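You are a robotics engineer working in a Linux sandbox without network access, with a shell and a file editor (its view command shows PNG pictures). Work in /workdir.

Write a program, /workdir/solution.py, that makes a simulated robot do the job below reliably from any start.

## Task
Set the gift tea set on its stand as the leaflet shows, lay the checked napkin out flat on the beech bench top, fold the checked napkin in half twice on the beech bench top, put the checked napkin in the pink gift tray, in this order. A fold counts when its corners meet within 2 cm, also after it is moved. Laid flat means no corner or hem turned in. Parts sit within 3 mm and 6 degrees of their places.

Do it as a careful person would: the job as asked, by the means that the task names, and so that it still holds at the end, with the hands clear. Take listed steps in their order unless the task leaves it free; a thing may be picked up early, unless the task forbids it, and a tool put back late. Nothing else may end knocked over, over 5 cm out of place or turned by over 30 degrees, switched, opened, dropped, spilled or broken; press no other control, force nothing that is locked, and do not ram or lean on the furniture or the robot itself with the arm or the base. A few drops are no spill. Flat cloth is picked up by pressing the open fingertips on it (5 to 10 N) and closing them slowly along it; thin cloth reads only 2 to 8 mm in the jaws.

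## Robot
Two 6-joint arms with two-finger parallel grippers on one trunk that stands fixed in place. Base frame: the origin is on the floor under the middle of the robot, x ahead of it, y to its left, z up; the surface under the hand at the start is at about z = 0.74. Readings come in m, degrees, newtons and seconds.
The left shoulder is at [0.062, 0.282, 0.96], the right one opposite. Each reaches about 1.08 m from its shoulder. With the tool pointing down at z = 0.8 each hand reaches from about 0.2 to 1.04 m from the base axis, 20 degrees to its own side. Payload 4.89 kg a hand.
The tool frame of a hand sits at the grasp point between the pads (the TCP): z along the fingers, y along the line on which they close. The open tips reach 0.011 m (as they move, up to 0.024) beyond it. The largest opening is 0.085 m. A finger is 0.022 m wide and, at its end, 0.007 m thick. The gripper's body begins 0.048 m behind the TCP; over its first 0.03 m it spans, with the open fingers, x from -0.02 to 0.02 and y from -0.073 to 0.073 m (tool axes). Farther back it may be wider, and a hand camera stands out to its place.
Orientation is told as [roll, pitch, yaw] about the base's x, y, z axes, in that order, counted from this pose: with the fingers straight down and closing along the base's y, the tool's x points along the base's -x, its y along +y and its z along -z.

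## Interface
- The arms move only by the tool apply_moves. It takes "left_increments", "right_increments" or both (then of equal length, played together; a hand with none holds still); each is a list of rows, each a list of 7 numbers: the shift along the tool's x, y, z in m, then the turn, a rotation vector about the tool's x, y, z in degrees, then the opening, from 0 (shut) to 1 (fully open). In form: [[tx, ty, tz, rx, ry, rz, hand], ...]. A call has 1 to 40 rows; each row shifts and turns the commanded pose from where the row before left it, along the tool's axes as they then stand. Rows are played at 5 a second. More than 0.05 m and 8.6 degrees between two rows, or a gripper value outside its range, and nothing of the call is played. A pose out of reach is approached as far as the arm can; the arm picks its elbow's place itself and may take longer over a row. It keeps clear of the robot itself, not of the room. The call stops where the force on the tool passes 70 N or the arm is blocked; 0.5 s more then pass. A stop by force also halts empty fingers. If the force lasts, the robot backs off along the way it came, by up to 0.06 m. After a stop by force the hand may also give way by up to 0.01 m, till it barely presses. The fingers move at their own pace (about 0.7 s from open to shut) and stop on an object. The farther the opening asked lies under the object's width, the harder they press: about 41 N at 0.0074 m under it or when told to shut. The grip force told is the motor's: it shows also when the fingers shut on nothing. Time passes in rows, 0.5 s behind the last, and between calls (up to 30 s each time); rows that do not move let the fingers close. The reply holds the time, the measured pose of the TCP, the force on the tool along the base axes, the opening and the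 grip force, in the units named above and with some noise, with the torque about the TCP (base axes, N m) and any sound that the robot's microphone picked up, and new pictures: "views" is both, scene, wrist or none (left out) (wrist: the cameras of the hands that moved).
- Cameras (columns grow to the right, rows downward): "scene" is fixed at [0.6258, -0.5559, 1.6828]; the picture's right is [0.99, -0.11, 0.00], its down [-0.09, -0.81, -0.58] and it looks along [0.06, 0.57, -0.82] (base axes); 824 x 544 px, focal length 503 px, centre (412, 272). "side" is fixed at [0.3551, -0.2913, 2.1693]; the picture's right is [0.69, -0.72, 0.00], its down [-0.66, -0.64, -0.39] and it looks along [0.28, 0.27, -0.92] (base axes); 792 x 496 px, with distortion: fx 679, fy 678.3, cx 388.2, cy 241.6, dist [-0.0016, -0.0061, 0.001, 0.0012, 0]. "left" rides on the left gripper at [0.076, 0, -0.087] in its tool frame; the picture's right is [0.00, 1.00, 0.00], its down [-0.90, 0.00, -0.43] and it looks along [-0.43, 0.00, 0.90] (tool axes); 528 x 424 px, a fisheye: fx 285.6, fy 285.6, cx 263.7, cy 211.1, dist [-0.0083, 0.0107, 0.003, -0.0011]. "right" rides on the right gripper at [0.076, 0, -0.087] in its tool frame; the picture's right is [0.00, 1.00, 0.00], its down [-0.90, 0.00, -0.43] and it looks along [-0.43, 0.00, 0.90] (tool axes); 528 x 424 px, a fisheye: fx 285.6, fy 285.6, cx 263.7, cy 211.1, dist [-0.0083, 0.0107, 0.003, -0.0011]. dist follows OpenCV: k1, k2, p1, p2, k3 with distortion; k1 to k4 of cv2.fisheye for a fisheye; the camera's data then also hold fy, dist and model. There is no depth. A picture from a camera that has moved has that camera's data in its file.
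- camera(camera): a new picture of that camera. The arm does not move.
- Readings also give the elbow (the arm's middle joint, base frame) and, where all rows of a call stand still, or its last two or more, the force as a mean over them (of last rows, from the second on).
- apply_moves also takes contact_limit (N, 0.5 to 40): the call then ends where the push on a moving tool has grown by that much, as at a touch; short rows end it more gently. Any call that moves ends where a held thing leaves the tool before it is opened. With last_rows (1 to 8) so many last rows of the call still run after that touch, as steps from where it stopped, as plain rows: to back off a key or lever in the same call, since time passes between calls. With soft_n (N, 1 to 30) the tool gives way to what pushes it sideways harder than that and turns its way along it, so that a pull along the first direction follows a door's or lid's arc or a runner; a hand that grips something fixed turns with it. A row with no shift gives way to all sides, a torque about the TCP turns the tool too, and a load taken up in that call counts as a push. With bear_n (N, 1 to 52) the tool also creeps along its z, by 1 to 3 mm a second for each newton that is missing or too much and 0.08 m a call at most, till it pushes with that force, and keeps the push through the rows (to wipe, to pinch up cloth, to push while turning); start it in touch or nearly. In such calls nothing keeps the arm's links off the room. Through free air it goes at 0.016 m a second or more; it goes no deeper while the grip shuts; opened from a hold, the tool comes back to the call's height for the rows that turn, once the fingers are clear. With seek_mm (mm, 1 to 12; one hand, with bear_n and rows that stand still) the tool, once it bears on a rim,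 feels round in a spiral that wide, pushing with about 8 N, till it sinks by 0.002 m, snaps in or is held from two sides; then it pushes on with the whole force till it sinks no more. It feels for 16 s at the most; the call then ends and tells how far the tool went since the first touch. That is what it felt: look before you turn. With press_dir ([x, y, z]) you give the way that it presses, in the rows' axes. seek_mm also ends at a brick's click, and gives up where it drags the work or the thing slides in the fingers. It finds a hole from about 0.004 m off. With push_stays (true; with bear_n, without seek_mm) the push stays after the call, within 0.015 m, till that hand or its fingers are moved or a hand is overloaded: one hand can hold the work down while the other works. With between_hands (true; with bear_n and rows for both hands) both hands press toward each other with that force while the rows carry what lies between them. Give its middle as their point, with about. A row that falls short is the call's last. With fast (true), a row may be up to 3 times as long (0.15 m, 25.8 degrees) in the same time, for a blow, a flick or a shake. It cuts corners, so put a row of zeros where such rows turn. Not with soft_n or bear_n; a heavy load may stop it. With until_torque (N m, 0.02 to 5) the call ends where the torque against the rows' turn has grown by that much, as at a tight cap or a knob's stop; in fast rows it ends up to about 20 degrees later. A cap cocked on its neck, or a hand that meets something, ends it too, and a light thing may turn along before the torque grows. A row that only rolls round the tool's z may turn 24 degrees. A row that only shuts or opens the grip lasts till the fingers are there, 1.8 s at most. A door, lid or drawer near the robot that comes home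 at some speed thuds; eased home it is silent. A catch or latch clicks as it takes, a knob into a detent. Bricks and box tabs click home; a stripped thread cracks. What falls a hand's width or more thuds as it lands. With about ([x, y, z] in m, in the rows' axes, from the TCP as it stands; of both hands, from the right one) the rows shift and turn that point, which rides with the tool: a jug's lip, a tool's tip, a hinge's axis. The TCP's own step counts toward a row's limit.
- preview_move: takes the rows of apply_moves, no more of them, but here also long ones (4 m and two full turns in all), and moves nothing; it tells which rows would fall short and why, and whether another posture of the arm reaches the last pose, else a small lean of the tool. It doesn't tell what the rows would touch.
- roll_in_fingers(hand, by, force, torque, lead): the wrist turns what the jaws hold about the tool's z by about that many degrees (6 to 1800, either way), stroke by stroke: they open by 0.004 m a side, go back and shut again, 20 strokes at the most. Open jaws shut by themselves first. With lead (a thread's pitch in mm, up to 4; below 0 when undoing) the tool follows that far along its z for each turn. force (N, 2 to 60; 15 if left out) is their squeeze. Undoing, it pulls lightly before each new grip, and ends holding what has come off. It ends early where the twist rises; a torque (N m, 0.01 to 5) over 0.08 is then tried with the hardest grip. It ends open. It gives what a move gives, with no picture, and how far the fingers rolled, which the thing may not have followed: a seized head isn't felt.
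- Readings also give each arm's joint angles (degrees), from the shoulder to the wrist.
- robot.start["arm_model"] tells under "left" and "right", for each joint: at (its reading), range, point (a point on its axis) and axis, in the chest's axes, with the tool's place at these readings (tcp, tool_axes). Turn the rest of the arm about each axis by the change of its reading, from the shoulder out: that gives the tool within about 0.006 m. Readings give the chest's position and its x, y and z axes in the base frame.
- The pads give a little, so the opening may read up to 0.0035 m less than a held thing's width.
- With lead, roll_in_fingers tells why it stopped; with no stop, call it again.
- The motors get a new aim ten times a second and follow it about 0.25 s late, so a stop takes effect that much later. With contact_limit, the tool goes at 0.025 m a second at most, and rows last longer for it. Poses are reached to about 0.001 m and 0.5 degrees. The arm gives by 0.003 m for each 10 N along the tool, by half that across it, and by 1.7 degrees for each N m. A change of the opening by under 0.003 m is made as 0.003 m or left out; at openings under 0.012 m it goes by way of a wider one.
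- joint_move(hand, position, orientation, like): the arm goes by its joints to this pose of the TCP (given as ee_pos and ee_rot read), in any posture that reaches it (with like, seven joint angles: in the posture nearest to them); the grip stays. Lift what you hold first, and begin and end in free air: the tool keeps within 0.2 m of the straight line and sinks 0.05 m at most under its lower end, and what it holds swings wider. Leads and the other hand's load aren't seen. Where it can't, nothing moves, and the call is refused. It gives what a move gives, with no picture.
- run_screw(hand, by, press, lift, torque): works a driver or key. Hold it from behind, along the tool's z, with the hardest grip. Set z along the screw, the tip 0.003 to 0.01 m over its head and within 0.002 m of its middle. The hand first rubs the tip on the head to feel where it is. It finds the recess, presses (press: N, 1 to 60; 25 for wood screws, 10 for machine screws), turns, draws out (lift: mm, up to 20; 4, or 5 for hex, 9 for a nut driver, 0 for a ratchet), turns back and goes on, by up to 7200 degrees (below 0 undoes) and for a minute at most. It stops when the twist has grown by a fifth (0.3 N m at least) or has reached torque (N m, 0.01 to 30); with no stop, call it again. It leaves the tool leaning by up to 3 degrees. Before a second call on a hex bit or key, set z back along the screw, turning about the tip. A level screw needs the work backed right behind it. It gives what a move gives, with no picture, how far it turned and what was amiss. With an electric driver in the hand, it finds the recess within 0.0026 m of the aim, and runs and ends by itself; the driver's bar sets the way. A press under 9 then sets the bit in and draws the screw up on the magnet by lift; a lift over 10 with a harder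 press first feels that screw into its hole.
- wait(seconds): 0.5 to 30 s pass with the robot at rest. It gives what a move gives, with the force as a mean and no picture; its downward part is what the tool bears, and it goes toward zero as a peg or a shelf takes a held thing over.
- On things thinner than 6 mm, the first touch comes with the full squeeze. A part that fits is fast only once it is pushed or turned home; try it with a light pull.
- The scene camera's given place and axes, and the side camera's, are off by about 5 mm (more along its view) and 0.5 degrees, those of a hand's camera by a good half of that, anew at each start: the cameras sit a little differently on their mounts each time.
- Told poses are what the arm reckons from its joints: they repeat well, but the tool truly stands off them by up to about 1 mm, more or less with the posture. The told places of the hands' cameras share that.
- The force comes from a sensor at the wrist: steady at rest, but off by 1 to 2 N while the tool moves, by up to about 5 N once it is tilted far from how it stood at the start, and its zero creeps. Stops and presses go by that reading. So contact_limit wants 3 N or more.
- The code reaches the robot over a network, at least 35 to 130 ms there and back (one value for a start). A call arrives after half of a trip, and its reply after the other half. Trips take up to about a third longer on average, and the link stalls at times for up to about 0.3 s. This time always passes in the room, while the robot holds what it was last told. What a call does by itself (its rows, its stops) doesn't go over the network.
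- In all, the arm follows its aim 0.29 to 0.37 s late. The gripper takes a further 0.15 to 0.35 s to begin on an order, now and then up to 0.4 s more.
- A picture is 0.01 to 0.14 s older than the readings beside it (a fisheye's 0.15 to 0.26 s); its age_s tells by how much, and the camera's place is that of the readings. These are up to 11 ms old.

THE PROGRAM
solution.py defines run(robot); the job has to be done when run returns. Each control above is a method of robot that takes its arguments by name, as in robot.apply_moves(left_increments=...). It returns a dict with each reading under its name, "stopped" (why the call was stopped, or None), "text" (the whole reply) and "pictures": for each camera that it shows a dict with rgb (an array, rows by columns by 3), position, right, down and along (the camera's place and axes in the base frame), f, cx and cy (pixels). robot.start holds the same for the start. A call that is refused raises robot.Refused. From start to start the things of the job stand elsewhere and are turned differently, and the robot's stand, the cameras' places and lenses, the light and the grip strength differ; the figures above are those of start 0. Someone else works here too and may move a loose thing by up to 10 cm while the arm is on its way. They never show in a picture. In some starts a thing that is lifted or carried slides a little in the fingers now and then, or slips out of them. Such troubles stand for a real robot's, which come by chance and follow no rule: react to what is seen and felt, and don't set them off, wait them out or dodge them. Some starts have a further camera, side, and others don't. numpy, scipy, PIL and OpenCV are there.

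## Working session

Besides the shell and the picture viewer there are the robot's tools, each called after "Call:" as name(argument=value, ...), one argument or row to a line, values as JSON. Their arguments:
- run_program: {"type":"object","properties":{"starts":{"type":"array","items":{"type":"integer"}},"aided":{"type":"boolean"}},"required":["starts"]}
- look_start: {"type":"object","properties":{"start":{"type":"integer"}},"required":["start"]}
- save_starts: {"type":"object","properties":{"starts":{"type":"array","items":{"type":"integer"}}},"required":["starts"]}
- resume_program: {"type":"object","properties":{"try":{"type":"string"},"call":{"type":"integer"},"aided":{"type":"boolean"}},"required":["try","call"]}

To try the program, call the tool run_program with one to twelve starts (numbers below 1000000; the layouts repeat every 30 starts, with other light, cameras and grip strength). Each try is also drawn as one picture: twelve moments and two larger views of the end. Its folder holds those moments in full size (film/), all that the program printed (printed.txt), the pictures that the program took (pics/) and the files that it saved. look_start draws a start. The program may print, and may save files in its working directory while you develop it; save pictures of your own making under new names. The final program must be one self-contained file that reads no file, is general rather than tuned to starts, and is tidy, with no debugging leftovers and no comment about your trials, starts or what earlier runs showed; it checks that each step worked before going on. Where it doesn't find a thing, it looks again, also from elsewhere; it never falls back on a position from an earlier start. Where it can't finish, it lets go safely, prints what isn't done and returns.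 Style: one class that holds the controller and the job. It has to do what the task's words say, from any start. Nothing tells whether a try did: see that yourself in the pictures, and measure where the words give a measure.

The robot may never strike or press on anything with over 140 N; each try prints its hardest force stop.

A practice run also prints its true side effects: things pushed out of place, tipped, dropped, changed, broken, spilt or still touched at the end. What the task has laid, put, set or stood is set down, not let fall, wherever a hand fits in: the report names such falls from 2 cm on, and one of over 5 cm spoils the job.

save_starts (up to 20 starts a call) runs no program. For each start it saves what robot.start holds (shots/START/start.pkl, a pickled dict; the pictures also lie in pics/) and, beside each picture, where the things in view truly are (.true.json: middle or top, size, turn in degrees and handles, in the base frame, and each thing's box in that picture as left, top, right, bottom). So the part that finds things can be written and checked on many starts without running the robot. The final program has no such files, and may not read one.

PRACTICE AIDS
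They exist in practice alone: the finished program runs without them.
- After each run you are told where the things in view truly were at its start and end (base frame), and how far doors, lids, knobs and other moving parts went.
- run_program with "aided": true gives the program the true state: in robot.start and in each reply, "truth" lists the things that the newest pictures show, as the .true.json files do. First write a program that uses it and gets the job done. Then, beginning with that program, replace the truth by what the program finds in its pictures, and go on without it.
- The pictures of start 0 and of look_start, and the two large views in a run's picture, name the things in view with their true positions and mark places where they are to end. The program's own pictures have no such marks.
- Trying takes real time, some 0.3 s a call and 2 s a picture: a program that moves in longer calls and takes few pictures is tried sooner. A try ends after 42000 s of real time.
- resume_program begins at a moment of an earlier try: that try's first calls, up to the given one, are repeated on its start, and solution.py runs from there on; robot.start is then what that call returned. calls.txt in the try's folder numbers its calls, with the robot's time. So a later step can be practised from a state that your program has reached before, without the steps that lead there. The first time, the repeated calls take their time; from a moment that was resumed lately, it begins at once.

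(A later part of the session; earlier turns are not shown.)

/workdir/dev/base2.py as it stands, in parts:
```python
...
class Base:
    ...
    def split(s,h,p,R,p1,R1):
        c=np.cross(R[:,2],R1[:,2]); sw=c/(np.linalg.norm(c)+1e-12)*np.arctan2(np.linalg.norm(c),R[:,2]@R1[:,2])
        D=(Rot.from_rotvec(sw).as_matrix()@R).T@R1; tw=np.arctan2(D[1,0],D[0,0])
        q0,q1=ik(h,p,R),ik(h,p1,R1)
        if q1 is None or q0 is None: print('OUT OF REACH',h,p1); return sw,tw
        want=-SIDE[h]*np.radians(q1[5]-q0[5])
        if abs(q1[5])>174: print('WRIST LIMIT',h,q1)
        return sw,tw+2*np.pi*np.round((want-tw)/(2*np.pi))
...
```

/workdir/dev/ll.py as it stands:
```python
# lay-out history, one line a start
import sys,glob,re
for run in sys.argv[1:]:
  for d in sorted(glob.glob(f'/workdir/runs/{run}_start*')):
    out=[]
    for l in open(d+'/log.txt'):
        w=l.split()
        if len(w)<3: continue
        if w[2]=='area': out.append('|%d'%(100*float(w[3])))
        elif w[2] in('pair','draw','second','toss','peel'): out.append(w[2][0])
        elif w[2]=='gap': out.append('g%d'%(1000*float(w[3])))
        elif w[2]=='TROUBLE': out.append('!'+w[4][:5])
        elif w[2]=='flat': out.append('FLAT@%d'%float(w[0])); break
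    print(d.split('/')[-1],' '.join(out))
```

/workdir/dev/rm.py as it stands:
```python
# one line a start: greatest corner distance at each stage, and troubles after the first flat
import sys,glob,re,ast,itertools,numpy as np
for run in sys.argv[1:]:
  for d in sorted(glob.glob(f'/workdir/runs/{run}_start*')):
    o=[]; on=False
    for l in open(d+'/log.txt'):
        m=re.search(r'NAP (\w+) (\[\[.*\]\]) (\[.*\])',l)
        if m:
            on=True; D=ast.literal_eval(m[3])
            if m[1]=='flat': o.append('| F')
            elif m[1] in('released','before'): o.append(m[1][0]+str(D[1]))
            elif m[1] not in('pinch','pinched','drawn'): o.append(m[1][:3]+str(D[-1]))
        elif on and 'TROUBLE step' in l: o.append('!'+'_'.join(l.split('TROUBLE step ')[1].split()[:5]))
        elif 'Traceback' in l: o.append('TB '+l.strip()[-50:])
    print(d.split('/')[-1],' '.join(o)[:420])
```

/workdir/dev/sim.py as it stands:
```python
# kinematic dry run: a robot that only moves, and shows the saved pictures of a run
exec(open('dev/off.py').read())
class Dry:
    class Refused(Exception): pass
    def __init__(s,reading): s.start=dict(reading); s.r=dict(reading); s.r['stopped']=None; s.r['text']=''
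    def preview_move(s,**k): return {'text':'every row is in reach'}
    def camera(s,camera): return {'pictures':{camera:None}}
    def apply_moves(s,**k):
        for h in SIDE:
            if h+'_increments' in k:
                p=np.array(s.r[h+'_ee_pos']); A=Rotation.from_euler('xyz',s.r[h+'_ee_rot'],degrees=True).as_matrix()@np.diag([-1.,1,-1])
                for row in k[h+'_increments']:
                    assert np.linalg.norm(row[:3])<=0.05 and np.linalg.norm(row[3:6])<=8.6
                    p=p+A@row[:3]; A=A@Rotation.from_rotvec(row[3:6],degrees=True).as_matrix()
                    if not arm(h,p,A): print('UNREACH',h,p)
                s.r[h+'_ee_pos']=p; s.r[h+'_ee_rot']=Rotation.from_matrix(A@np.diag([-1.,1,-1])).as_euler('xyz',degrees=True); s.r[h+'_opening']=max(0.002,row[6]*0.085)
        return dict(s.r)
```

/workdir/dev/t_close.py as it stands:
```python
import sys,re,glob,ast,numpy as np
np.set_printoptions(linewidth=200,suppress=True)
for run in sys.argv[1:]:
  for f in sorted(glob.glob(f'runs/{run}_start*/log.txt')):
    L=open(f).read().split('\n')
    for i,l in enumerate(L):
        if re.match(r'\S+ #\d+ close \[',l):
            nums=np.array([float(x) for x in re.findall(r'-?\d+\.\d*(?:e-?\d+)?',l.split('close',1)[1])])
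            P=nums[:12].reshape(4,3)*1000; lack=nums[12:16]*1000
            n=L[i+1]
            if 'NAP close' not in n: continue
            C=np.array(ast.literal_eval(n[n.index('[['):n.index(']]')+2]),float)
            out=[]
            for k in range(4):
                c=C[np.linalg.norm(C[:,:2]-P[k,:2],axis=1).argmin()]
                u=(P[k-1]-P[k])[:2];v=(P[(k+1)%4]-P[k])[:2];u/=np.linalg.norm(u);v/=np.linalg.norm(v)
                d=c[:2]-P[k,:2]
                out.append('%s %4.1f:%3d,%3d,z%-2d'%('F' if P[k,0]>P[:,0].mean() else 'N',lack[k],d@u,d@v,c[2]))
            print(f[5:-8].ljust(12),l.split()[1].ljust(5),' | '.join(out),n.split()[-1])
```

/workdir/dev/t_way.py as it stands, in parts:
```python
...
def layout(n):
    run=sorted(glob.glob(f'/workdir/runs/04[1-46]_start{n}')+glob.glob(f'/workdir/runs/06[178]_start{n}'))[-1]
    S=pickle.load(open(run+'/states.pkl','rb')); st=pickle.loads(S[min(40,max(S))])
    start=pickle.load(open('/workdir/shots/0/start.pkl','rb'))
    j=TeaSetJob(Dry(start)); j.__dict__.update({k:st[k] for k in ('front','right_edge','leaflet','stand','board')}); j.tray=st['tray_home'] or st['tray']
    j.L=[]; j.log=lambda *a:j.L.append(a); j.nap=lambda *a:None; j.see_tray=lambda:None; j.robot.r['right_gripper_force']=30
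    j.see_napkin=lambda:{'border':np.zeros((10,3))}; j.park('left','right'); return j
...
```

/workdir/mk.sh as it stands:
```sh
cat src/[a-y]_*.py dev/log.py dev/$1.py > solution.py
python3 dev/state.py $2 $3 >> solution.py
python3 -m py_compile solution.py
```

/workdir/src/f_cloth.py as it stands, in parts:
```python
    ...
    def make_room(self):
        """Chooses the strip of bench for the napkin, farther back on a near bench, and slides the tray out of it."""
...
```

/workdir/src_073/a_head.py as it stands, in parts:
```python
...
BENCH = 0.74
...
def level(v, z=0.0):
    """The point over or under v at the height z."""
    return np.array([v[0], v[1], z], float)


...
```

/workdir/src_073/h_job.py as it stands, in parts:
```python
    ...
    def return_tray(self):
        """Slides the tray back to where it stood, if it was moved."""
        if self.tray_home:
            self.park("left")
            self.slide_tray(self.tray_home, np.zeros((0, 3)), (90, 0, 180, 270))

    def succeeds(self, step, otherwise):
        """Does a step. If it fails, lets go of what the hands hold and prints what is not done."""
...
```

```bash
cd /workdir && cp -r src src_073 && sh mk.sh m12 && python3 -m pyflakes solution.py 2>/dev/null | head; tail -8 solution.py; cat src/h_job.py
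```

```text
    try: main(j)
    except Exception as e: print(repr(e)[:200]); j.log(traceback.format_exc())
    j.finish()
def main(j):
    j.survey(); j.tag='cloth'
    j.succeeds(j.pack_napkin,'napkin'); j.succeeds(j.return_tray,'tray'); j.nap('end'); j.park(*SIDE)
TIME_LIMIT=1500
STATE=None

    # ------------------------------------------------------------------ the job

    def pack_napkin(self):
        """Folds the napkin and puts it into the tray. A step that fails is repeated once; then all is begun anew."""
        steps, done, failures = (self.make_room, self.fold_first, self.fold_second, self.put_in_tray), 0, []
        while done < len(steps):
            try:
                steps[done]()
                done += 1
            except (Trouble, ValueError) as trouble:
                self.log('TROUBLE step',done,repr(trouble))
                if len(failures) == 14 or self.reading["time_s"] > TIME_LIMIT:
                    raise
                self.put_down()
                failures.append(done)
                self.leniency = 0.0005 * len(failures)
                done = 0 if failures[-2:] == [done, done] else done

    def return_tray(self):
        """Slides the tray back to where it stood, if it was moved."""
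        if self.tray_home:
            self.park("left")
            self.slide_tray(self.tray_home, np.zeros((0, 3)), (90, 0, 180, 270))

    def succeeds(self, step, otherwise):
        """Does a step. If it fails, lets go of what the hands hold and prints what is not done."""
        try:
            step()
            return True
        except Exception as trouble:
            self.log(__import__('traceback').format_exc())
            print(f"Not done: {otherwise} ({trouble}).")
            if self.reading["left_gripper_force"] > 8 and self.opening["left"] > 0.1:
                self.let_go_part()
            self.put_down()
        return False

    def run(self):
        if self.succeeds(self.begin_tea, "the tea set is not on its stand, and the napkin is not folded"):
            self.tag='cloth'
            self.succeeds(self.pack_napkin, "the napkin is not folded and in the tray")
            self.succeeds(self.return_tray, "the tray is not back in its place")
            self.nap('end'); self.tag=''
            self.heap = self.heap[:0]
            self.succeeds(self.set_tea, "the tea set is no longer in place on its stand")
        self.succeeds(lambda: self.park(*SIDE), "the hands are not clear of the bench")
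```

```bash
cd /workdir && cat > dev/t_flow.py <<'EOF'
exec(open('dev/t_way.py').read().split('def true_leaf')[0])
def f(n):
    j=layout(n); F,R=j.front,j.right_edge; j.make_room(); j.reading['time_s']=j.robot.r['time_s']=0; S={'c':np.array([F+0.2+j.beyond,j.lane,BENCH+0.002]),'h':np.array([0.1485,0.1485])}
    def view(*a,**k):
        c,h=S['c'],S['h']; P=[c+[u*h[0],v*h[1],0] for u,v in ((-1,-1),(1,-1),(1,1),(-1,1))]
        for p in P: p[1]=max(p[1],R)
        b=np.vstack([np.linspace(a,e,int(1000*np.linalg.norm(a-e)),endpoint=False) for a,e in zip(P,P[1:]+P[:1])]); j.napkin=level(b.mean(0),BENCH)
        return {'border':b,'area':4*h[0]*h[1],'middle':j.napkin,'cut':[]}
    j.see_napkin=view; j.outline=view; j.shoot=lambda h:1
    let_go,shove,carry=j.let_go,j.shove,j.carry_from_edge
    def lg(*a):
        let_go(*a)
        if S['h'][0]>0.1: S['h'][0]/=2; S['c'][0]-=S['h'][0]
    def sh(p,d,g,gd): shove(p,d,g,gd); S['c'][:2]+=(g-p)[:2]
    def ca(*a):
        carry(*a)
        if S['h'][1]>0.1: S['h'][1]/=2; S['c'][1]+=S['h'][1]
        else: S['c'][:2]=j.tray[0][:2]
    j.let_go,j.shove,j.carry_from_edge=lg,sh,ca
    ok=j.succeeds(j.pack_napkin,'x'); j.return_tray()
    return '%d %s %s'%(n,ok,[a[0] if a[0][0]!='T' and len(a[0])<20 else a for a in j.L])
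if __name__=='__main__':
  with Pool(2) as pool:
    R=list(pool.imap(f,range(30))); print(R[0]); print([r[:8] for r in R]); print([r[:1500] for r in R if 'TROUBLE' in r][:3])
EOF
OMP_NUM_THREADS=1 timeout 550 python3 dev/t_flow.py
```

```text
0 True ['preview', 'tray way', 'tray grip', 'area', 'close', 'flat', 'preview', 'plan', 'offset', 'offset', 'pinched', 'folded', 'folded', 'folded', 'depth', 'folded', 'depth', 'preview', 'turning', 'edge grip', 'folded', 'folded', 'folded', 'depth', 'folded', 'depth', 'preview', 'tray way', 'tray grip', 'folded', 'depth', 'preview', 'turning', 'edge grip', 'folded', 'in tray', 'preview', 'tray way', 'tray grip']
['0 True [', '1 True [', '2 True [', '3 True [', '4 True [', '5 True [', '6 True [', '7 True [', '8 True [', '9 True [', '10 True ', '11 True ', '12 True ', '13 True ', '14 True ', '15 True ', '16 True ', '17 True ', '18 True ', '19 True ', '20 True ', '21 True ', '22 True ', '23 True ', '24 True ', '25 True ', '26 True ', '27 True ', '28 True ', '29 True ']
[]
```

Call:
run_program(
  starts=[32,36,39,44,46,52,57,58,38,37,53,42],
  aided=true,
)

```text
start 32: the program ran to its end; ended at 449 s after 207 calls; force stops 0; side effects: none; picture: runs/073_start32/film.png
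truly, at the start (base frame, m): tea set stand middle [0.374, 0.34, 0.747], turned 99.0 degrees; gift teapot middle [0.643, 0.269, 0.777], turned -91.0 degrees; coiled teapot lid middle [0.614, 0.198, 0.759], turned -86.0 degrees; gift teacup middle [0.528, 0.294, 0.764], turned 89.0 degrees; gift teacup middle [0.592, 0.355, 0.764], turned -99.0 degrees; gift teacup middle [0.544, 0.217, 0.764], turned -86.0 degrees; gift teacup middle [0.569, 0.121, 0.758], turned 29.0 degrees; checked napkin middle [0.611, -0.058, 0.757], its own corners [[0.561, -0.061, 0.741], [0.651, -0.089, 0.741], [0.717, -0.043, 0.741], [0.518, 0.034, 0.741]], 31% lying open; beech bench top top [0.68, 0.145, 0.74], turned -90.0 degrees; tray top [0.445, -0.334, 0.744], turned -85.0 degrees; board of tea things middle [0.578, 0.248, 0.746], turned -86.0 degrees; pink gift tray middle [0.445, -0.334, 0.751], turned -85.0 degrees; tea set leaflet middle [0.867, 0.093, 0.873], turned -80.0 degrees
truly, at the end (base frame, m): tea set stand middle [0.374, 0.34, 0.747], turned 99.0 degrees; gift teapot middle [0.643, 0.269, 0.777], turned -91.0 degrees; coiled teapot lid middle [0.614, 0.198, 0.759], turned -86.0 degrees; gift teacup middle [0.528, 0.294, 0.764], turned 89.0 degrees; gift teacup middle [0.592, 0.355, 0.764], turned -99.0 degrees; gift teacup middle [0.544, 0.217, 0.764], turned -86.0 degrees; gift teacup middle [0.569, 0.121, 0.758], turned 29.0 degrees; checked napkin middle [0.448, -0.331, 0.747], its own corners [[0.393, -0.402, 0.749], [0.39, -0.402, 0.751], [0.381, -0.398, 0.745], [0.383, -0.407, 0.745]], 26% lying open; beech bench top top [0.68, 0.145, 0.74], turned -90.0 degrees; tray top [0.446, -0.334, 0.744], turned -85.0 degrees; pink gift tray middle [0.446, -0.334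, 0.751], turned -85.0 degrees; board of tea things middle [0.578, 0.248, 0.746], turned -86.0 degrees

start 36: the program ran to its end; ended at 715 s after 321 calls; force stops 0; side effects: none; picture: runs/073_start36/film.png
truly, at the start (base frame, m): tea set stand middle [0.449, 0.228, 0.747], turned -83.0 degrees; gift teapot middle [0.669, 0.306, 0.777], turned 25.0 degrees; coiled teapot lid middle [0.652, 0.243, 0.759], turned -90.0 degrees; gift teacup middle [0.679, 0.387, 0.764], turned 22.0 degrees; gift teacup middle [0.612, 0.398, 0.764], turned 37.0 degrees; gift teacup middle [0.584, 0.267, 0.764], turned -90.0 degrees; gift teacup middle [0.676, 0.182, 0.764], turned 152.0 degrees; checked napkin middle [0.623, 0.036, 0.759], its own corners [[0.548, 0.037, 0.741], [0.649, -0.01, 0.748], [0.777, 0.048, 0.741], [0.561, 0.136, 0.741]], 32% lying open; beech bench top top [0.73, 0.195, 0.74], turned -90.0 degrees; tray top [0.484, -0.244, 0.744], turned -76.0 degrees; board of tea things middle [0.62, 0.295, 0.746], turned -90.0 degrees; pink gift tray middle [0.484, -0.244, 0.751], turned -76.0 degrees
truly, at the end (base frame, m): tea set stand middle [0.449, 0.228, 0.747], turned -83.0 degrees; gift teapot middle [0.669, 0.306, 0.777], turned 25.0 degrees; coiled teapot lid middle [0.652, 0.243, 0.759], turned -90.0 degrees; gift teacup middle [0.679, 0.387, 0.764], turned 22.0 degrees; gift teacup middle [0.612, 0.398, 0.764], turned 37.0 degrees; gift teacup middle [0.584, 0.267, 0.764], turned -90.0 degrees; gift teacup middle [0.676, 0.182, 0.764], turned 152.0 degrees; checked napkin middle [0.49, -0.241, 0.747], its own corners [[0.44, -0.315, 0.757], [0.435, -0.314, 0.745], [0.438, -0.321, 0.745], [0.446, -0.304, 0.746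]], 26% lying open; beech bench top top [0.73, 0.195, 0.74], turned -90.0 degrees; tray top [0.485, -0.244, 0.744], turned -76.0 degrees; pink gift tray middle [0.485, -0.244, 0.751], turned -76.0 degrees; board of tea things middle [0.62, 0.295, 0.746], turned -90.0 degrees

start 39: the program ran to its end; ended at 522 s after 257 calls; force stops 0; side effects: none; picture: runs/073_start39/film.png
truly, at the start (base frame, m): tea set stand middle [0.433, 0.153, 0.747], turned 115.0 degrees; gift teapot middle [0.682, 0.272, 0.777], turned 20.0 degrees; coiled teapot lid middle [0.652, 0.143, 0.759], turned -90.0 degrees; gift teacup middle [0.555, 0.307, 0.764], turned -30.0 degrees; gift teacup middle [0.584, 0.225, 0.764], turned -90.0 degrees; gift teacup middle [0.584, 0.167, 0.764], turned -90.0 degrees; gift teacup middle [0.618, 0.065, 0.757], turned 177.0 degrees; checked napkin middle [0.648, -0.046, 0.759], its own corners [[0.584, -0.036, 0.741], [0.679, -0.081, 0.75], [0.748, -0.087, 0.741], [0.585, 0.063, 0.741]], 29% lying open; beech bench top top [0.73, 0.095, 0.74], turned -90.0 degrees; tray top [0.523, -0.307, 0.744], turned -82.0 degrees; board of tea things middle [0.62, 0.195, 0.746], turned -90.0 degrees; pink gift tray middle [0.523, -0.307, 0.751], turned -82.0 degrees; tea set leaflet middle [0.954, 0.069, 0.873], turned -94.0 degrees
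truly, at the end (base frame, m): tea set stand middle [0.433, 0.153, 0.747], turned 115.0 degrees; gift teapot middle [0.682, 0.272, 0.777], turned 20.0 degrees; coiled teapot lid middle [0.652, 0.143, 0.759], turned -90.0 degrees; gift teacup middle [0.555, 0.307, 0.764], turned -30.0 degrees; gift teacup middle [0.584, 0.225, 0.764], turned -90.0 degrees; gift teacup middle [0.584, 0.167, 0.764], turned -90.0 degrees; gift teacup middle [0.633, 0.052, 0.751], turned -143.0 degrees; checked napkin middle [0.525, -0.306, 0.747], its own corners [[0.467, -0.38, 0.746], [0.462, -0.378, 0.745], [0.461, -0.376, 0.745], [0.469, -0.377, 0.748]], 26% lying open; beech bench top top [0.73, 0.095, 0.74], turned -90.0 degrees; tray top [0.522, -0.309, 0.744], turned -82.0 degrees; pink gift tray middle [0.522, -0.309, 0.751], turned -82.0 degrees; board of tea things middle [0.62, 0.195, 0.746], turned -90.0 degrees

start 44: the program ran to its end; ended at 1596 s after 704 calls; force stops 0; side effects: none; picture: runs/073_start44/film.png
truly, at the start (base frame, m): tea set stand middle [0.451, 0.361, 0.747], turned -94.0 degrees; gift teapot middle [0.616, 0.373, 0.777], turned -64.0 degrees; coiled teapot lid middle [0.652, 0.293, 0.759], turned -90.0 degrees; gift teacup middle [0.558, 0.474, 0.756], turned 46.0 degrees; gift teacup middle [0.672, 0.244, 0.764], turned 33.0 degrees; gift teacup middle [0.538, 0.298, 0.758], turned -44.0 degrees; gift teacup middle [0.638, 0.474, 0.756], turned 50.0 degrees; checked napkin middle [0.566, 0.039, 0.757], its own corners [[0.507, 0.049, 0.741], [0.598, 0.009, 0.743], [0.658, 0.002, 0.741], [0.49, 0.145, 0.741]], 32% lying open; beech bench top top [0.73, 0.245, 0.74], turned -90.0 degrees; tray top [0.541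, -0.223, 0.744], turned -89.0 degrees; board of tea things middle [0.62, 0.345, 0.746], turned -90.0 degrees; pink gift tray middle [0.541, -0.223, 0.751], turned -89.0 degrees; tea set leaflet middle [0.969, 0.265, 0.873], turned -87.0 degrees
truly, at the end (base frame, m): tea set stand middle [0.451, 0.361, 0.747], turned -94.0 degrees; gift teapot middle [0.616, 0.373, 0.777], turned -64.0 degrees; coiled teapot lid middle [0.652, 0.293, 0.759], turned -90.0 degrees; gift teacup middle [0.558, 0.474, 0.756], turned 46.0 degrees; gift teacup middle [0.672, 0.244, 0.764], turned 33.0 degrees; gift teacup middle [0.538, 0.298, 0.758], turned -44.0 degrees; gift teacup middle [0.638, 0.474, 0.756], turned 50.0 degrees; checked napkin middle [0.587, -0.004, 0.745], its own corners [[0.441, -0.105, 0.758], [0.447, 0.119, 0.747], [0.728, 0.121, 0.741], [0.675, -0.124, 0.741]], 81% lying open; beech bench top top [0.73, 0.245, 0.74], turned -90.0 degrees; tray top [0.541, -0.223, 0.744], turned -90.0 degrees; board of tea things middle [0.62, 0.345, 0.746], turned -90.0 degrees; pink gift tray middle [0.541, -0.223, 0.751], turned -90.0 degrees
Not done: napkin (the napkin could not be laid flat).

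start 46: the program ran to its end; ended at 421 s after 193 calls; force stops 0; side effects: none; picture: runs/073_start46/film.png
truly, at the start (base frame, m): tea set stand middle [0.399, 0.324, 0.747], turned -88.0 degrees; gift teapot middle [0.614, 0.462, 0.777], turned 117.0 degrees; coiled teapot lid middle [0.602, 0.293, 0.759], turned -90.0 degrees; gift teacup middle [0.584, 0.337, 0.764], turned -24.0 degrees; gift teacup middle [0.622, 0.202, 0.752], turned 8.0 degrees; gift teacup middle [0.488, 0.369, 0.758], turned -50.0 degrees; gift teacup middle [0.487, 0.228, 0.756], turned 150.0 degrees; checked napkin middle [0.603, 0.081, 0.758], its own corners [[0.526, 0.101, 0.747], [0.627, 0.052, 0.747], [0.699, 0.032, 0.741], [0.562, 0.191, 0.741]], 28% lying open; beech bench top top [0.68, 0.245, 0.74], turned -90.0 degrees; tray top [0.458, -0.136, 0.744], turned -114.0 degrees; pink gift tray middle [0.458, -0.136, 0.751], turned -114.0 degrees; board of tea things middle [0.57, 0.345, 0.746], turned -90.0 degrees; tea set leaflet middle [0.849, 0.239, 0.873], turned -79.0 degrees
truly, at the end (base frame, m): tea set stand middle [0.399, 0.324, 0.747], turned -88.0 degrees; gift teapot middle [0.614, 0.462, 0.777], turned 117.0 degrees; coiled teapot lid middle [0.602, 0.293, 0.759], turned -90.0 degrees; gift teacup middle [0.584, 0.337, 0.764], turned -24.0 degrees; gift teacup middle [0.622, 0.202, 0.752], turned 8.0 degrees; gift teacup middle [0.488, 0.369, 0.758], turned -50.0 degrees; gift teacup middle [0.487, 0.228, 0.756], turned 150.0 degrees; checked napkin middle [0.465, -0.137, 0.747], its own corners [[0.376, -0.172, 0.748], [0.38, -0.167, 0.745], [0.377, -0.176, 0.748], [0.391, -0.166, 0.747]], 26% lying open; beech bench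 top top [0.68, 0.245, 0.74], turned -90.0 degrees; tray top [0.46, -0.138, 0.744], turned -114.0 degrees; board of tea things middle [0.57, 0.345, 0.746], turned -90.0 degrees; pink gift tray middle [0.46, -0.138, 0.751], turned -114.0 degrees

start 52: the program ran to its end; ended at 472 s after 216 calls; force stops 0; side effects: none; picture: runs/073_start52/film.png
truly, at the start (base frame, m): tea set stand middle [0.372, 0.241, 0.747], turned -76.0 degrees; gift teapot middle [0.591, 0.231, 0.777], turned -86.0 degrees; coiled teapot lid middle [0.596, 0.146, 0.759], turned -86.0 degrees; gift teacup middle [0.495, 0.302, 0.764], turned -134.0 degrees; gift teacup middle [0.597, 0.085, 0.764], turned 23.0 degrees; gift teacup middle [0.6, 0.3, 0.764], turned -75.0 degrees; gift teacup middle [0.467, 0.138, 0.752], turned -78.0 degrees; checked napkin middle [0.54, -0.134, 0.76], its own corners [[0.451, -0.153, 0.746], [0.564, -0.162, 0.748], [0.618, -0.161, 0.741], [0.476, -0.043, 0.741]], 26% lying open; beech bench top top [0.68, 0.095, 0.74], turned -90.0 degrees; tray top [0.445, -0.364, 0.744], turned -109.0 degrees; board of tea things middle [0.561, 0.196, 0.746], turned -86.0 degrees; pink gift tray middle [0.445, -0.364, 0.751], turned -109.0 degrees; tea set leaflet middle [0.874, 0.099, 0.873], turned -89.0 degrees
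truly, at the end (base frame, m): tea set stand middle [0.372, 0.241, 0.747], turned -76.0 degrees; gift teapot middle [0.591, 0.231, 0.777], turned -86.0 degrees; coiled teapot lid middle [0.596, 0.146, 0.759], turned -86.0 degrees; gift teacup middle [0.495, 0.302, 0.764], turned -134.0 degrees; gift teacup middle [0.597, 0.085, 0.764], turned 23.0 degrees; gift teacup middle [0.6, 0.3, 0.764], turned -75.0 degrees; gift teacup middle [0.467, 0.138, 0.752], turned -78.0 degrees; checked napkin middle [0.449, -0.363, 0.747], its own corners [[0.365, -0.4, 0.748], [0.362, -0.402, 0.745], [0.361, -0.397, 0.745], [0.366, -0.399, 0.75]], 26% lying open; beech bench top top [0.68, 0.095, 0.74], turned -90.0 degrees; tray top [0.445, -0.366, 0.744], turned -109.0 degrees; pink gift tray middle [0.445, -0.366, 0.751], turned -109.0 degrees; board of tea things middle [0.561, 0.196, 0.746], turned -86.0 degrees

start 57: the program ran to its end; ended at 546 s after 258 calls; force stops 0; side effects: none; picture: runs/073_start57/film.png
truly, at the start (base frame, m): tea set stand middle [0.408, 0.178, 0.747], turned -90.0 degrees; gift teapot middle [0.626, 0.315, 0.777], turned 117.0 degrees; coiled teapot lid middle [0.602, 0.193, 0.759], turned -90.0 degrees; gift teacup middle [0.487, 0.215, 0.756], turned -168.0 degrees; gift teacup middle [0.564, 0.24, 0.764], turned 144.0 degrees; gift teacup middle [0.653, 0.205, 0.757], turned -101.0 degrees; gift teacup middle [0.532, 0.148, 0.764], turned -123.0 degrees; checked napkin middle [0.472, -0.029, 0.757], its own corners [[0.416, -0.048, 0.741], [0.518, -0.054, 0.743], [0.573, -0.01, 0.741], [0.384, 0.059, 0.741]], 29% lying open; beech bench top top [0.68, 0.145, 0.74], turned -90.0 degrees; tray top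 [0.428, -0.291, 0.744], turned -84.0 degrees; board of tea things middle [0.57, 0.245, 0.746], turned -90.0 degrees; tea set leaflet middle [0.864, 0.136, 0.873], turned -75.0 degrees; pink gift tray middle [0.428, -0.291, 0.751], turned -84.0 degrees
truly, at the end (base frame, m): tea set stand middle [0.408, 0.178, 0.747], turned -90.0 degrees; gift teapot middle [0.626, 0.315, 0.777], turned 117.0 degrees; coiled teapot lid middle [0.602, 0.193, 0.759], turned -90.0 degrees; gift teacup middle [0.487, 0.215, 0.756], turned -168.0 degrees; gift teacup middle [0.564, 0.24, 0.764], turned 144.0 degrees; gift teacup middle [0.653, 0.205, 0.757], turned -101.0 degrees; gift teacup middle [0.532, 0.148, 0.764], turned -123.0 degrees; checked napkin middle [0.434, -0.294, 0.747], its own corners [[0.376, -0.365, 0.757], [0.38, -0.36, 0.753], [0.367, -0.363, 0.747], [0.379, -0.361, 0.756]], 26% lying open; beech bench top top [0.68, 0.145, 0.74], turned -90.0 degrees; tray top [0.427, -0.293, 0.744], turned -84.0 degrees; pink gift tray middle [0.427, -0.293, 0.751], turned -84.0 degrees; board of tea things middle [0.57, 0.245, 0.746], turned -90.0 degrees

start 58: the program ran to its end; ended at 442 s after 204 calls; force stops 0; side effects: none; picture: runs/073_start58/film.png
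truly, at the start (base frame, m): tea set stand middle [0.428, 0.209, 0.747], turned 63.0 degrees; gift teapot middle [0.673, 0.247, 0.777], turned 81.0 degrees; coiled teapot lid middle [0.652, 0.143, 0.759], turned -90.0 degrees; gift teacup middle [0.607, 0.299, 0.764], turned -57.0 degrees; gift teacup middle [0.564, 0.219, 0.764], turned 109.0 degrees; gift teacup middle [0.559, 0.102, 0.764], turned -131.0 degrees; gift teacup middle [0.68, 0.067, 0.757], turned -21.0 degrees; checked napkin middle [0.522, -0.104, 0.757], its own corners [[0.467, -0.111, 0.742], [0.541, -0.181, 0.742], [0.617, -0.102, 0.741], [0.444, -0.004, 0.741]], 28% lying open; beech bench top top [0.73, 0.095, 0.74], turned -90.0 degrees; tray top [0.522, -0.372, 0.744], turned -102.0 degrees; board of tea things middle [0.62, 0.195, 0.746], turned -90.0 degrees; pink gift tray middle [0.522, -0.372, 0.751], turned -102.0 degrees
truly, at the end (base frame, m): tea set stand middle [0.428, 0.209, 0.747], turned 63.0 degrees; gift teapot middle [0.673, 0.247, 0.777], turned 81.0 degrees; coiled teapot lid middle [0.652, 0.143, 0.759], turned -90.0 degrees; gift teacup middle [0.607, 0.299, 0.764], turned -57.0 degrees; gift teacup middle [0.564, 0.219, 0.764], turned 109.0 degrees; gift teacup middle [0.559, 0.102, 0.764], turned -131.0 degrees; gift teacup middle [0.68, 0.067, 0.757], turned -21.0 degrees; checked napkin middle [0.531, -0.369, 0.747], its own corners [[0.452, -0.42, 0.753], [0.452, -0.42, 0.752], [0.454, -0.422, 0.745], [0.456, -0.422, 0.745]], 26% lying open; beech bench top top [0.73, 0.095, 0.74], turned -90.0 degrees; tray top [0.522, -0.373, 0.744], turned -103.0 degrees; pink gift tray middle [0.522, -0.373, 0.751], turned -103.0 degrees; board of tea things middle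 [0.62, 0.195, 0.746], turned -90.0 degrees

start 38: the program ran to its end; ended at 1381 s after 633 calls; force stops 0; side effects: none; picture: runs/073_start38/film.png
truly, at the start (base frame, m): tea set stand middle [0.513, 0.282, 0.747], turned -96.0 degrees; gift teapot middle [0.724, 0.485, 0.757], turned -6.0 degrees; coiled teapot lid middle [0.702, 0.293, 0.759], turned -90.0 degrees; gift teacup middle [0.716, 0.381, 0.764], turned 172.0 degrees; gift teacup middle [0.733, 0.2, 0.752], turned 6.0 degrees; gift teacup middle [0.634, 0.317, 0.764], turned -90.0 degrees; gift teacup middle [0.606, 0.456, 0.764], turned -9.0 degrees; checked napkin middle [0.615, 0.037, 0.76], its own corners [[0.546, 0.025, 0.741], [0.652, -0.023, 0.763], [0.72, 0.058, 0.741], [0.566, 0.134, 0.741]], 24% lying open; beech bench top top [0.78, 0.245, 0.74], turned -90.0 degrees; tray top [0.541, -0.208, 0.744], turned -109.0 degrees; board of tea things middle [0.67, 0.345, 0.746], turned -90.0 degrees; pink gift tray middle [0.541, -0.208, 0.751], turned -109.0 degrees
truly, at the end (base frame, m): tea set stand middle [0.513, 0.282, 0.747], turned -96.0 degrees; gift teapot middle [0.724, 0.485, 0.757], turned -6.0 degrees; coiled teapot lid middle [0.702, 0.293, 0.759], turned -90.0 degrees; gift teacup middle [0.716, 0.381, 0.764], turned 172.0 degrees; gift teacup middle [0.733, 0.2, 0.752], turned 6.0 degrees; gift teacup middle [0.634, 0.317, 0.764], turned -90.0 degrees; gift teacup middle [0.606, 0.456, 0.764], turned -9.0 degrees; checked napkin middle [0.547, -0.211, 0.747], its own corners [[0.461, -0.255, 0.748], [0.461, -0.251, 0.747], [0.461, -0.252, 0.751], [0.462, -0.25, 0.749]], 26% lying open; beech bench top top [0.78, 0.245, 0.74],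 turned -90.0 degrees; tray top [0.54, -0.21, 0.744], turned -109.0 degrees; board of tea things middle [0.67, 0.345, 0.746], turned -90.0 degrees; pink gift tray middle [0.54, -0.21, 0.751], turned -109.0 degrees

start 37: the program ran to its end; ended at 1544 s after 671 calls; force stops 0; side effects: none; picture: runs/073_start37/film.png
truly, at the start (base frame, m): tea set stand middle [0.527, 0.438, 0.747], turned -99.0 degrees; gift teapot middle [0.864, 0.464, 0.761], turned -101.0 degrees; coiled teapot lid middle [0.826, 0.34, 0.748], turned -32.0 degrees; gift teacup middle [0.637, 0.512, 0.757], turned 57.0 degrees; gift teacup middle [0.789, 0.286, 0.764], turned 132.0 degrees; gift teacup middle [0.669, 0.371, 0.764], turned -177.0 degrees; gift teacup middle [0.745, 0.34, 0.764], turned -179.0 degrees; checked napkin middle [0.661, 0.104, 0.758], its own corners [[0.612, 0.091, 0.743], [0.716, 0.054, 0.741], [0.759, 0.141, 0.741], [0.572, 0.182, 0.741]], 27% lying open; beech bench top top [0.83, 0.295, 0.74], turned -90.0 degrees; tray top [0.655, -0.168, 0.744], turned -84.0 degrees; pink gift tray middle [0.655, -0.168, 0.751], turned -84.0 degrees; board of tea things middle [0.72, 0.395, 0.746], turned -90.0 degrees
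truly, at the end (base frame, m): tea set stand middle [0.527, 0.438, 0.747], turned -99.0 degrees; gift teapot middle [0.864, 0.464, 0.761], turned -101.0 degrees; coiled teapot lid middle [0.826, 0.34, 0.748], turned -32.0 degrees; gift teacup middle [0.637, 0.512, 0.757], turned 57.0 degrees; gift teacup middle [0.789, 0.286, 0.764], turned 132.0 degrees; gift teacup middle [0.669, 0.371, 0.764], turned -177.0 degrees; gift teacup middle [0.745, 0.34, 0.764], turned -179.0 degrees; checked napkin middle [0.693, 0.028, 0.751], its own corners [[0.748, 0.126, 0.751], [0.774, 0.134, 0.741], [0.606, -0.009, 0.741], [0.603, 0.031, 0.747]], 29% lying open; beech bench top top [0.83, 0.295, 0.74], turned -90.0 degrees; tray top [0.656, -0.168, 0.744], turned -84.0 degrees; board of tea things middle [0.72, 0.395, 0.746], turned -90.0 degrees; pink gift tray middle [0.656, -0.168, 0.751], turned -84.0 degrees
Not done: napkin (the napkin could not be laid flat).

start 53: the program ran to its end; ended at 490 s after 226 calls; force stops 0; side effects: none; picture: runs/073_start53/film.png
truly, at the start (base frame, m): tea set stand middle [0.501, 0.252, 0.747], turned -93.0 degrees; gift teapot middle [0.699, 0.281, 0.777], turned 6.0 degrees; coiled teapot lid middle [0.702, 0.143, 0.759], turned -90.0 degrees; gift teacup middle [0.634, 0.283, 0.764], turned -90.0 degrees; gift teacup middle [0.616, 0.113, 0.764], turned -64.0 degrees; gift teacup middle [0.634, 0.167, 0.764], turned -90.0 degrees; gift teacup middle [0.725, 0.085, 0.764], turned -142.0 degrees; checked napkin middle [0.693, -0.086, 0.757], its own corners [[0.639, -0.096, 0.741], [0.746, -0.098, 0.742], [0.794, -0.06, 0.741], [0.593, -0.013, 0.741]], 28% lying open; beech bench top top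 [0.78, 0.095, 0.74], turned -90.0 degrees; tray top [0.623, -0.31, 0.744], turned -92.0 degrees; board of tea things middle [0.67, 0.195, 0.746], turned -90.0 degrees; pink gift tray middle [0.623, -0.31, 0.751], turned -92.0 degrees
truly, at the end (base frame, m): tea set stand middle [0.501, 0.252, 0.747], turned -93.0 degrees; gift teapot middle [0.699, 0.281, 0.777], turned 6.0 degrees; coiled teapot lid middle [0.702, 0.143, 0.759], turned -90.0 degrees; gift teacup middle [0.634, 0.283, 0.764], turned -90.0 degrees; gift teacup middle [0.616, 0.113, 0.764], turned -64.0 degrees; gift teacup middle [0.634, 0.167, 0.764], turned -90.0 degrees; gift teacup middle [0.725, 0.085, 0.764], turned -142.0 degrees; checked napkin middle [0.621, -0.305, 0.747], its own corners [[0.554, -0.367, 0.75], [0.55, -0.372, 0.746], [0.55, -0.369, 0.745], [0.557, -0.365, 0.758]], 26% lying open; beech bench top top [0.78, 0.095, 0.74], turned -90.0 degrees; tray top [0.622, -0.31, 0.744], turned -92.0 degrees; pink gift tray middle [0.622, -0.31, 0.751], turned -92.0 degrees; board of tea things middle [0.67, 0.195, 0.746], turned -90.0 degrees

start 42: the program ran to its end; ended at 988 s after 468 calls; force stops 0; side effects: none; picture: runs/073_start42/film.png
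truly, at the start (base frame, m): tea set stand middle [0.547, 0.147, 0.747], turned -104.0 degrees; gift teapot middle [0.753, 0.351, 0.777], turned 124.0 degrees; coiled teapot lid middle [0.752, 0.193, 0.759], turned -90.0 degrees; gift teacup middle [0.803, 0.241, 0.757], turned -79.0 degrees; gift teacup middle [0.758, 0.135, 0.764], turned 138.0 degrees; gift teacup middle [0.728, 0.274, 0.764], turned -120.0 degrees; gift teacup middle [0.692, 0.166, 0.764], turned 8.0 degrees; checked napkin middle [0.677, -0.032, 0.755], its own corners [[0.607, -0.026, 0.741], [0.711, -0.067, 0.745], [0.758, -0.066, 0.741], [0.616, 0.077, 0.741]], 30% lying open; beech bench top top [0.83, 0.145, 0.74], turned -90.0 degrees; tray top [0.6, -0.352, 0.744], turned -88.0 degrees; pink gift tray middle [0.6, -0.352, 0.751], turned -88.0 degrees; board of tea things middle [0.72, 0.245, 0.746], turned -90.0 degrees
truly, at the end (base frame, m): tea set stand middle [0.547, 0.147, 0.747], turned -104.0 degrees; gift teapot middle [0.753, 0.351, 0.777], turned 124.0 degrees; coiled teapot lid middle [0.752, 0.193, 0.759], turned -90.0 degrees; gift teacup middle [0.803, 0.241, 0.757], turned -79.0 degrees; gift teacup middle [0.758, 0.135, 0.764], turned 138.0 degrees; gift teacup middle [0.728, 0.274, 0.764], turned -120.0 degrees; gift teacup middle [0.692, 0.166, 0.764], turned 8.0 degrees; checked napkin middle [0.597, -0.348, 0.748], its own corners [[0.533, -0.416, 0.747], [0.531, -0.416, 0.746], [0.534, -0.415, 0.745], [0.539, -0.42, 0.748]], 25% lying open; beech bench top top [0.83, 0.145, 0.74], turned -90.0 degrees; tray top [0.601, -0.355, 0.744], turned -88.0 degrees; pink gift tray middle [0.601, -0.355, 0.751], turned -88.0 degrees; board of tea things middle [0.72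, 0.245, 0.746], turned -90.0 degrees
```

```bash
cd /workdir && python3 dev/rm.py 073 && sed -i "s/if w\[2\]=='area'/if w[2]=='area'/; s/elif w\[2\]=='flat': out.append('FLAT@%d'%float(w\[0\])); break/elif w[2]=='flat': out.append('FLAT@%d'%float(w[0]))\n        elif w[2]=='close': out.append('c')/; s/'toss','peel'/'toss','peel','fetch'/; s/out.append('!'+w\[4\]\[:5\])/out.append('!'+'_'.join(w[4:7])[:16])/" dev/ll.py && python3 dev/ll.py 073
```

```text
073_start32 clo410 | F r9 set279 b5 b4 arc10 rel12 smo12 sli12 sli11 sli11 arc14 loa14 end13
073_start36 clo396 clo396 clo403 clo403 clo403 | F r26 set283 b9 b12 arc22 rel20 smo17 sli17 sli17 sli17 arc18 loa18 end19
073_start37 clo403 | F r27 set281 b11 b11 arc21 rel16 smo20 !2_Trouble("the_napkin's_edges_do !2_Trouble("the_napkin's_edges_do TB t")TimeoutError: the napkin could not be laid flat end221
073_start38 clo404 clo403 | F r28 set282 !1_Trouble("the_napkin's_edges_do clo397 | F r15 set287 b14 b15 arc40 rel24 smo20 sli20 sli20 sli20 arc6 loa5 end5
073_start39 clo408 clo410 clo400 clo401 | F r13 set285 b7 b7 arc14 rel11 smo10 sli10 sli9 sli9 arc9 loa9 end9
073_start42 clo413 clo414 clo410 | F r23 set282 !1_Trouble("the_napkin's_edges_do clo406 clo406 clo406 | F r8 set280 b3 b3 arc20 rel12 smo8 sli8 sli7 sli7 sli6 sli6 sli6 !3_Trouble('the_napkin_could_not sli6 sli6 sli6 arc9 loa10 end9
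073_start44 clo405 | F r17 set285 !1_Trouble("the_napkin's_edges_do clo401 clo401 clo398 clo400 clo400 clo400 clo400 | F r19 set280 b3 b4 arc18 rel14 smo24 !2_Trouble("the_napkin's_edges_do !2_Trouble("the_napkin's_edges_do TB t")TimeoutError: the napkin could not be laid flat end366
073_start46 clo410 | F r33 set286 b19 b20 arc21 rel17 smo18 sli18 sli18 sli18 arc18 loa18 end17
073_start52 clo400 | F r8 set283 b5 b5 arc16 rel11 smo10 sli10 sli10 sli10 arc8 loa8 end7
073_start53 clo407 | F r21 set281 b5 b12 arc21 rel17 smo15 sli15 sli15 sli15 arc16 loa16 end16
073_start57 clo411 clo411 clo402 | F r21 set281 b6 b10 arc16 rel14 smo20 sli20 sli19 sli19 arc14 loa14 end15
073_start58 clo408 | F r11 set282 b3 b4 arc19 rel17 smo16 sli16 sli16 sli16 arc9 loa10 end9
073_start32 |29 d s g238 |82 p g254 |95 c FLAT@215
073_start36 |30 d !pinch_came_up |34 d s g262 |92 p !pinch_came_up |92 c c p g254 |93 c !left_hand_fell |95 c c FLAT@475
073_start37 |26 d s g224 |77 p g254 |95 c FLAT@208 !2_Trouble("the_n !2_Trouble("the_n |26 d !second_corner_is |19 d s g271 |63 d s g270 |37 d s g212 |26 d s g163 |52 d !napkin_is_not |52 d s g222 |64 d s g270 |41 d s g270 |40 d s g270 |40 d !second_corner_is |40 d s g265 |57 d s g244 |47 d !second_corner_is |34 d s g262 |46 d s g231 |45 d s g233
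073_start38 |22 d s g267 |33 d s g224 |34 d !pinch_came_up |34 d s g270 |40 p g224 |83 p g217 |84 p g270 |84 p g262 |94 c c FLAT@563 !1_Trouble("the_n |48 p g270 |47 p g270 |48 d !second_corner_is |33 d !second_corner_is |18 d !second_corner_is |21 f |23 d s g266 |59 d s g246 |91 p g254 |94 c FLAT@1136
073_start39 |28 d s g262 |95 c c p g262 |95 c c FLAT@299
073_start42 |28 d s g254 |94 c c p g270 |96 c FLAT@290 !1_Trouble("the_n |50 p g262 |48 d !second_corner_is |35 d s g262 |63 p g270 |93 c c c FLAT@691 !3_Trouble('the_n
073_start44 |30 d s g270 |62 p g270 |94 c FLAT@236 !1_Trouble("the_n |49 p g262 |50 d s g270 |34 d !second_corner_is |33 d s g240 |27 d s g266 |41 d !pinch_came_up |40 d s g246 |45 d s g244 |93 c c p g262 |94 c c c c p g254 |96 c FLAT@1260 !2_Trouble("the_n !2_Trouble("the_n |27 d !second_corner_is |14 d !second_corner_is |24 d s g253
073_start46 |27 d s !pinch_came_up |37 p g241 |95 c FLAT@183
073_start52 |25 d s g270 |57 p g254 |95 c FLAT@225
073_start53 |27 d s g213 |50 p g211 |87 p g262 |95 c FLAT@252
073_start57 |28 d s g262 |92 c c p g262 |93 c FLAT@313
073_start58 |27 d s g206 |75 p g254 |96 c FLAT@206
```

```bash
cd /workdir && grep -h " preview \|no preview" runs/073_start*/log.txt | sed -e 's/^[0-9.]* #[0-9]* //' -e 's/\[[0-9, ]*\]//' -e 's/short by [^;)]*//g' | cut -c1-170 | sort | uniq -c | sort -rn | head -30; python3 dev/t_close.py 073 | cut -c1-150
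```

```text
     49 preview 3 14  every row is in reach
     34 preview 3 8  every row is in reach
     15 preview 3 13  every row is in reach
     12 preview 3 21  every row is in reach
     10 preview 5 14  every row is in reach
     10 preview 3 16  every row is in reach
      2 no preview False
      1 preview 4 14  every row is in reach
073_start32  #95   F 10.2:  7,  8,z5  | N  0.8: -5,  0,z3  | N  0.6:  2, -2,z3  | F 10.5:  7,  6,z1  0.99
073_start36  #95   F 27.7: 40, 31,z1  | N  8.4: 10,  5,z13 | N 11.5:  9,  9,z8  | F 10.1:  6,  7,z7  0.96
073_start36  #116  F 27.7: 39, 32,z1  | N  8.2: 10,  6,z13 | N 12.6:  8,  8,z4  | F 10.3:  7,  6,z8  0.96
073_start36  #166  N  7.6:  5,  2,z1  | N 12.4:  6,  9,z1  | F 10.8:  5,  7,z3  | F 16.4: 13, 12,z1  0.98
073_start36  #191  N  7.0:  5,  2,z1  | N 12.5:  6, 10,z1  | F 11.5:  5,  4,z1  | F 13.4: 11,  9,z1  0.99
073_start36  #209  N  7.1:  4,  2,z1  | N 12.8:  9, 12,z6  | F 11.4:  5,  5,z1  | F 12.9: 11,  9,z1  0.99
073_start37  #92   N  6.5:  1,  6,z1  | N  5.6:  4,  1,z1  | F  9.1:  7,  6,z8  | F 13.3: 10,  4,z1  0.98
073_start38  #248  N  4.2:  8, -1,z16 | N  5.1:  5, -1,z1  | F 11.3:  5,  6,z1  | F 23.6: 18, 20,z17 0.97
073_start38  #264  N  4.2:  9, -2,z16 | N  5.4:  6, -1,z1  | F 10.8:  6,  6,z1  | F 12.0:  6,  5,z1  0.98
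073_start38  #519  N  9.1:  9,  6,z11 | N  7.6:  6,  5,z1  | F 12.9:  9,  5,z1  | F 10.9:  8,  4,z1  0.99
073_start39  #73   F 16.7: 14, 20,z1  | N  0.6:  0, -2,z1  | N  1.6:  1, -1,z1  | F 12.4:  6,  8,z1  0.98
073_start39  #86   F 19.4: 19, 18,z1  | N  1.0:  0, -2,z1  | N  1.0:  1, -1,z1  | F 12.1:  6,  7,z1  0.98
073_start39  #134  N 13.1: 16, 10,z10 | N  9.6:  9,  7,z7  | F  8.6:  0, 11,z7  | F 10.8:  1,  7,z1  0.98
073_start39  #147  N  9.2:  6,  4,z5  | N 10.6:  7,  6,z7  | F  9.9:  1,  9,z7  | F 10.3:  3,  8,z1  0.98
073_start42  #69   F 25.2: 27, 31,z2  | N  1.5: -1, -2,z3  | N  1.5:  1,  0,z1  | F  6.3:  0,  4,z5  0.98
073_start42  #82   F 24.6: 26, 27,z1  | N  0.7:  0, -3,z3  | N  1.2:  0,  0,z1  | F  6.2:  0,  4,z5  0.98
073_start42  #136  N 10.3: 11,  7,z10 | N  4.2:  4,  4,z2  | F  8.2:  4,  8,z8  | F  7.1:  0,  1,z1  1.0
073_start42  #288  F  7.8:  0,  0,z1  | N 12.6: 19,  5,z20 | N  3.0:  6,  1,z4  | F 16.3:  3, 19,z10 0.96
073_start42  #305  F  7.0:  2,  6,z1  | N  5.9:  5, -2,z6  | N  3.1:  2,  1,z4  | F 15.7:  8, 19,z15 0.97
073_start42  #318  F  7.1:  2,  6,z1  | N  5.5:  5, -2,z6  | N  2.8:  2,  1,z4  | F 14.7:  2, 15,z11 0.97
073_start44  #106  N  0.1: -3,  0,z4  | N  5.2:  5,  8,z14 | F  3.6:  0,  5,z7  | F 11.4:  5,  6,z1  0.98
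073_start44  #395  F 10.4:  3, 10,z7  | N  1.4: -2,  0,z1  | N  6.7:  6,  5,z7  | F 22.5: 14, 32,z1  0.95
073_start44  #412  F  9.5:  3,  8,z7  | N  2.0:  0,  0,z1  | N  5.6:  7,  4,z7  | F 22.2: 15, 30,z1  0.95
073_start44  #465  F  6.2:  2,  4,z6  | N  9.4:  4,  4,z1  | N 15.6: 15,  4,z3  | F 10.7:  3, 11,z4  0.97
073_start44  #482  F  5.5:  2,  4,z6  | N  9.6:  4,  4,z1  | N 16.6: 14,  7,z4  | F 10.3:  3, 11,z4  0.97
073_start44  #499  F  4.9:  1,  4,z6  | N  9.0:  4,  5,z1  | N 14.5: 11,  8,z3  | F 10.2:  3, 11,z4  0.98
073_start44  #516  F  5.5:  1,  4,z6  | N  9.2:  4,  5,z1  | N 14.6:  9,  9,z2  | F 10.5:  3, 11,z4  0.98
073_start44  #562  N  9.6:  6,  3,z5  | N 11.1:  7,  8,z6  | F 10.6:  6,  8,z4  | F 15.8:  9, 11,z7  0.97
073_start46  #81   N  1.4:  0, -1,z1  | N  0.8: -1, -1,z6  | F 12.1:  7,  7,z1  | F 10.0:  8,  4,z1  0.99
073_start52  #104  N  5.5: -1,  5,z1  | N  7.2:  4,  4,z1  | F 10.7: 12,  8,z11 | F 11.4: 10,  2,z4  0.98
073_start53  #114  N  7.5: -1,  8,z1  | N  5.0: -1,  3,z1  | F  4.1:  3,  3,z7  | F  8.5:  8,  5,z5  0.98
073_start57  #80   N  0.5: -2, -5,z2  | N  4.8:  7,  0,z5  | F 12.0:  8,  8,z1  | F 19.8: 13,  8,z1  0.97
073_start57  #97   N  0.2: -1, -5,z2  | N  4.9:  6,  0,z5  | F 11.6:  7,  8,z1  | F 18.8: 14,  8,z1  0.97
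073_start57  #148  F 10.9:  2,  8,z2  | N  9.9:  4,  9,z11 | N 10.0:  9,  3,z3  | F 10.6:  3, 11,z1  0.99
073_start58  #92   N  2.7:  2,  0,z1  | N  6.9:  0, 10,z1  | F  8.5:  5,  6,z10 | F  8.1:  7,  3,z7  0.99
```

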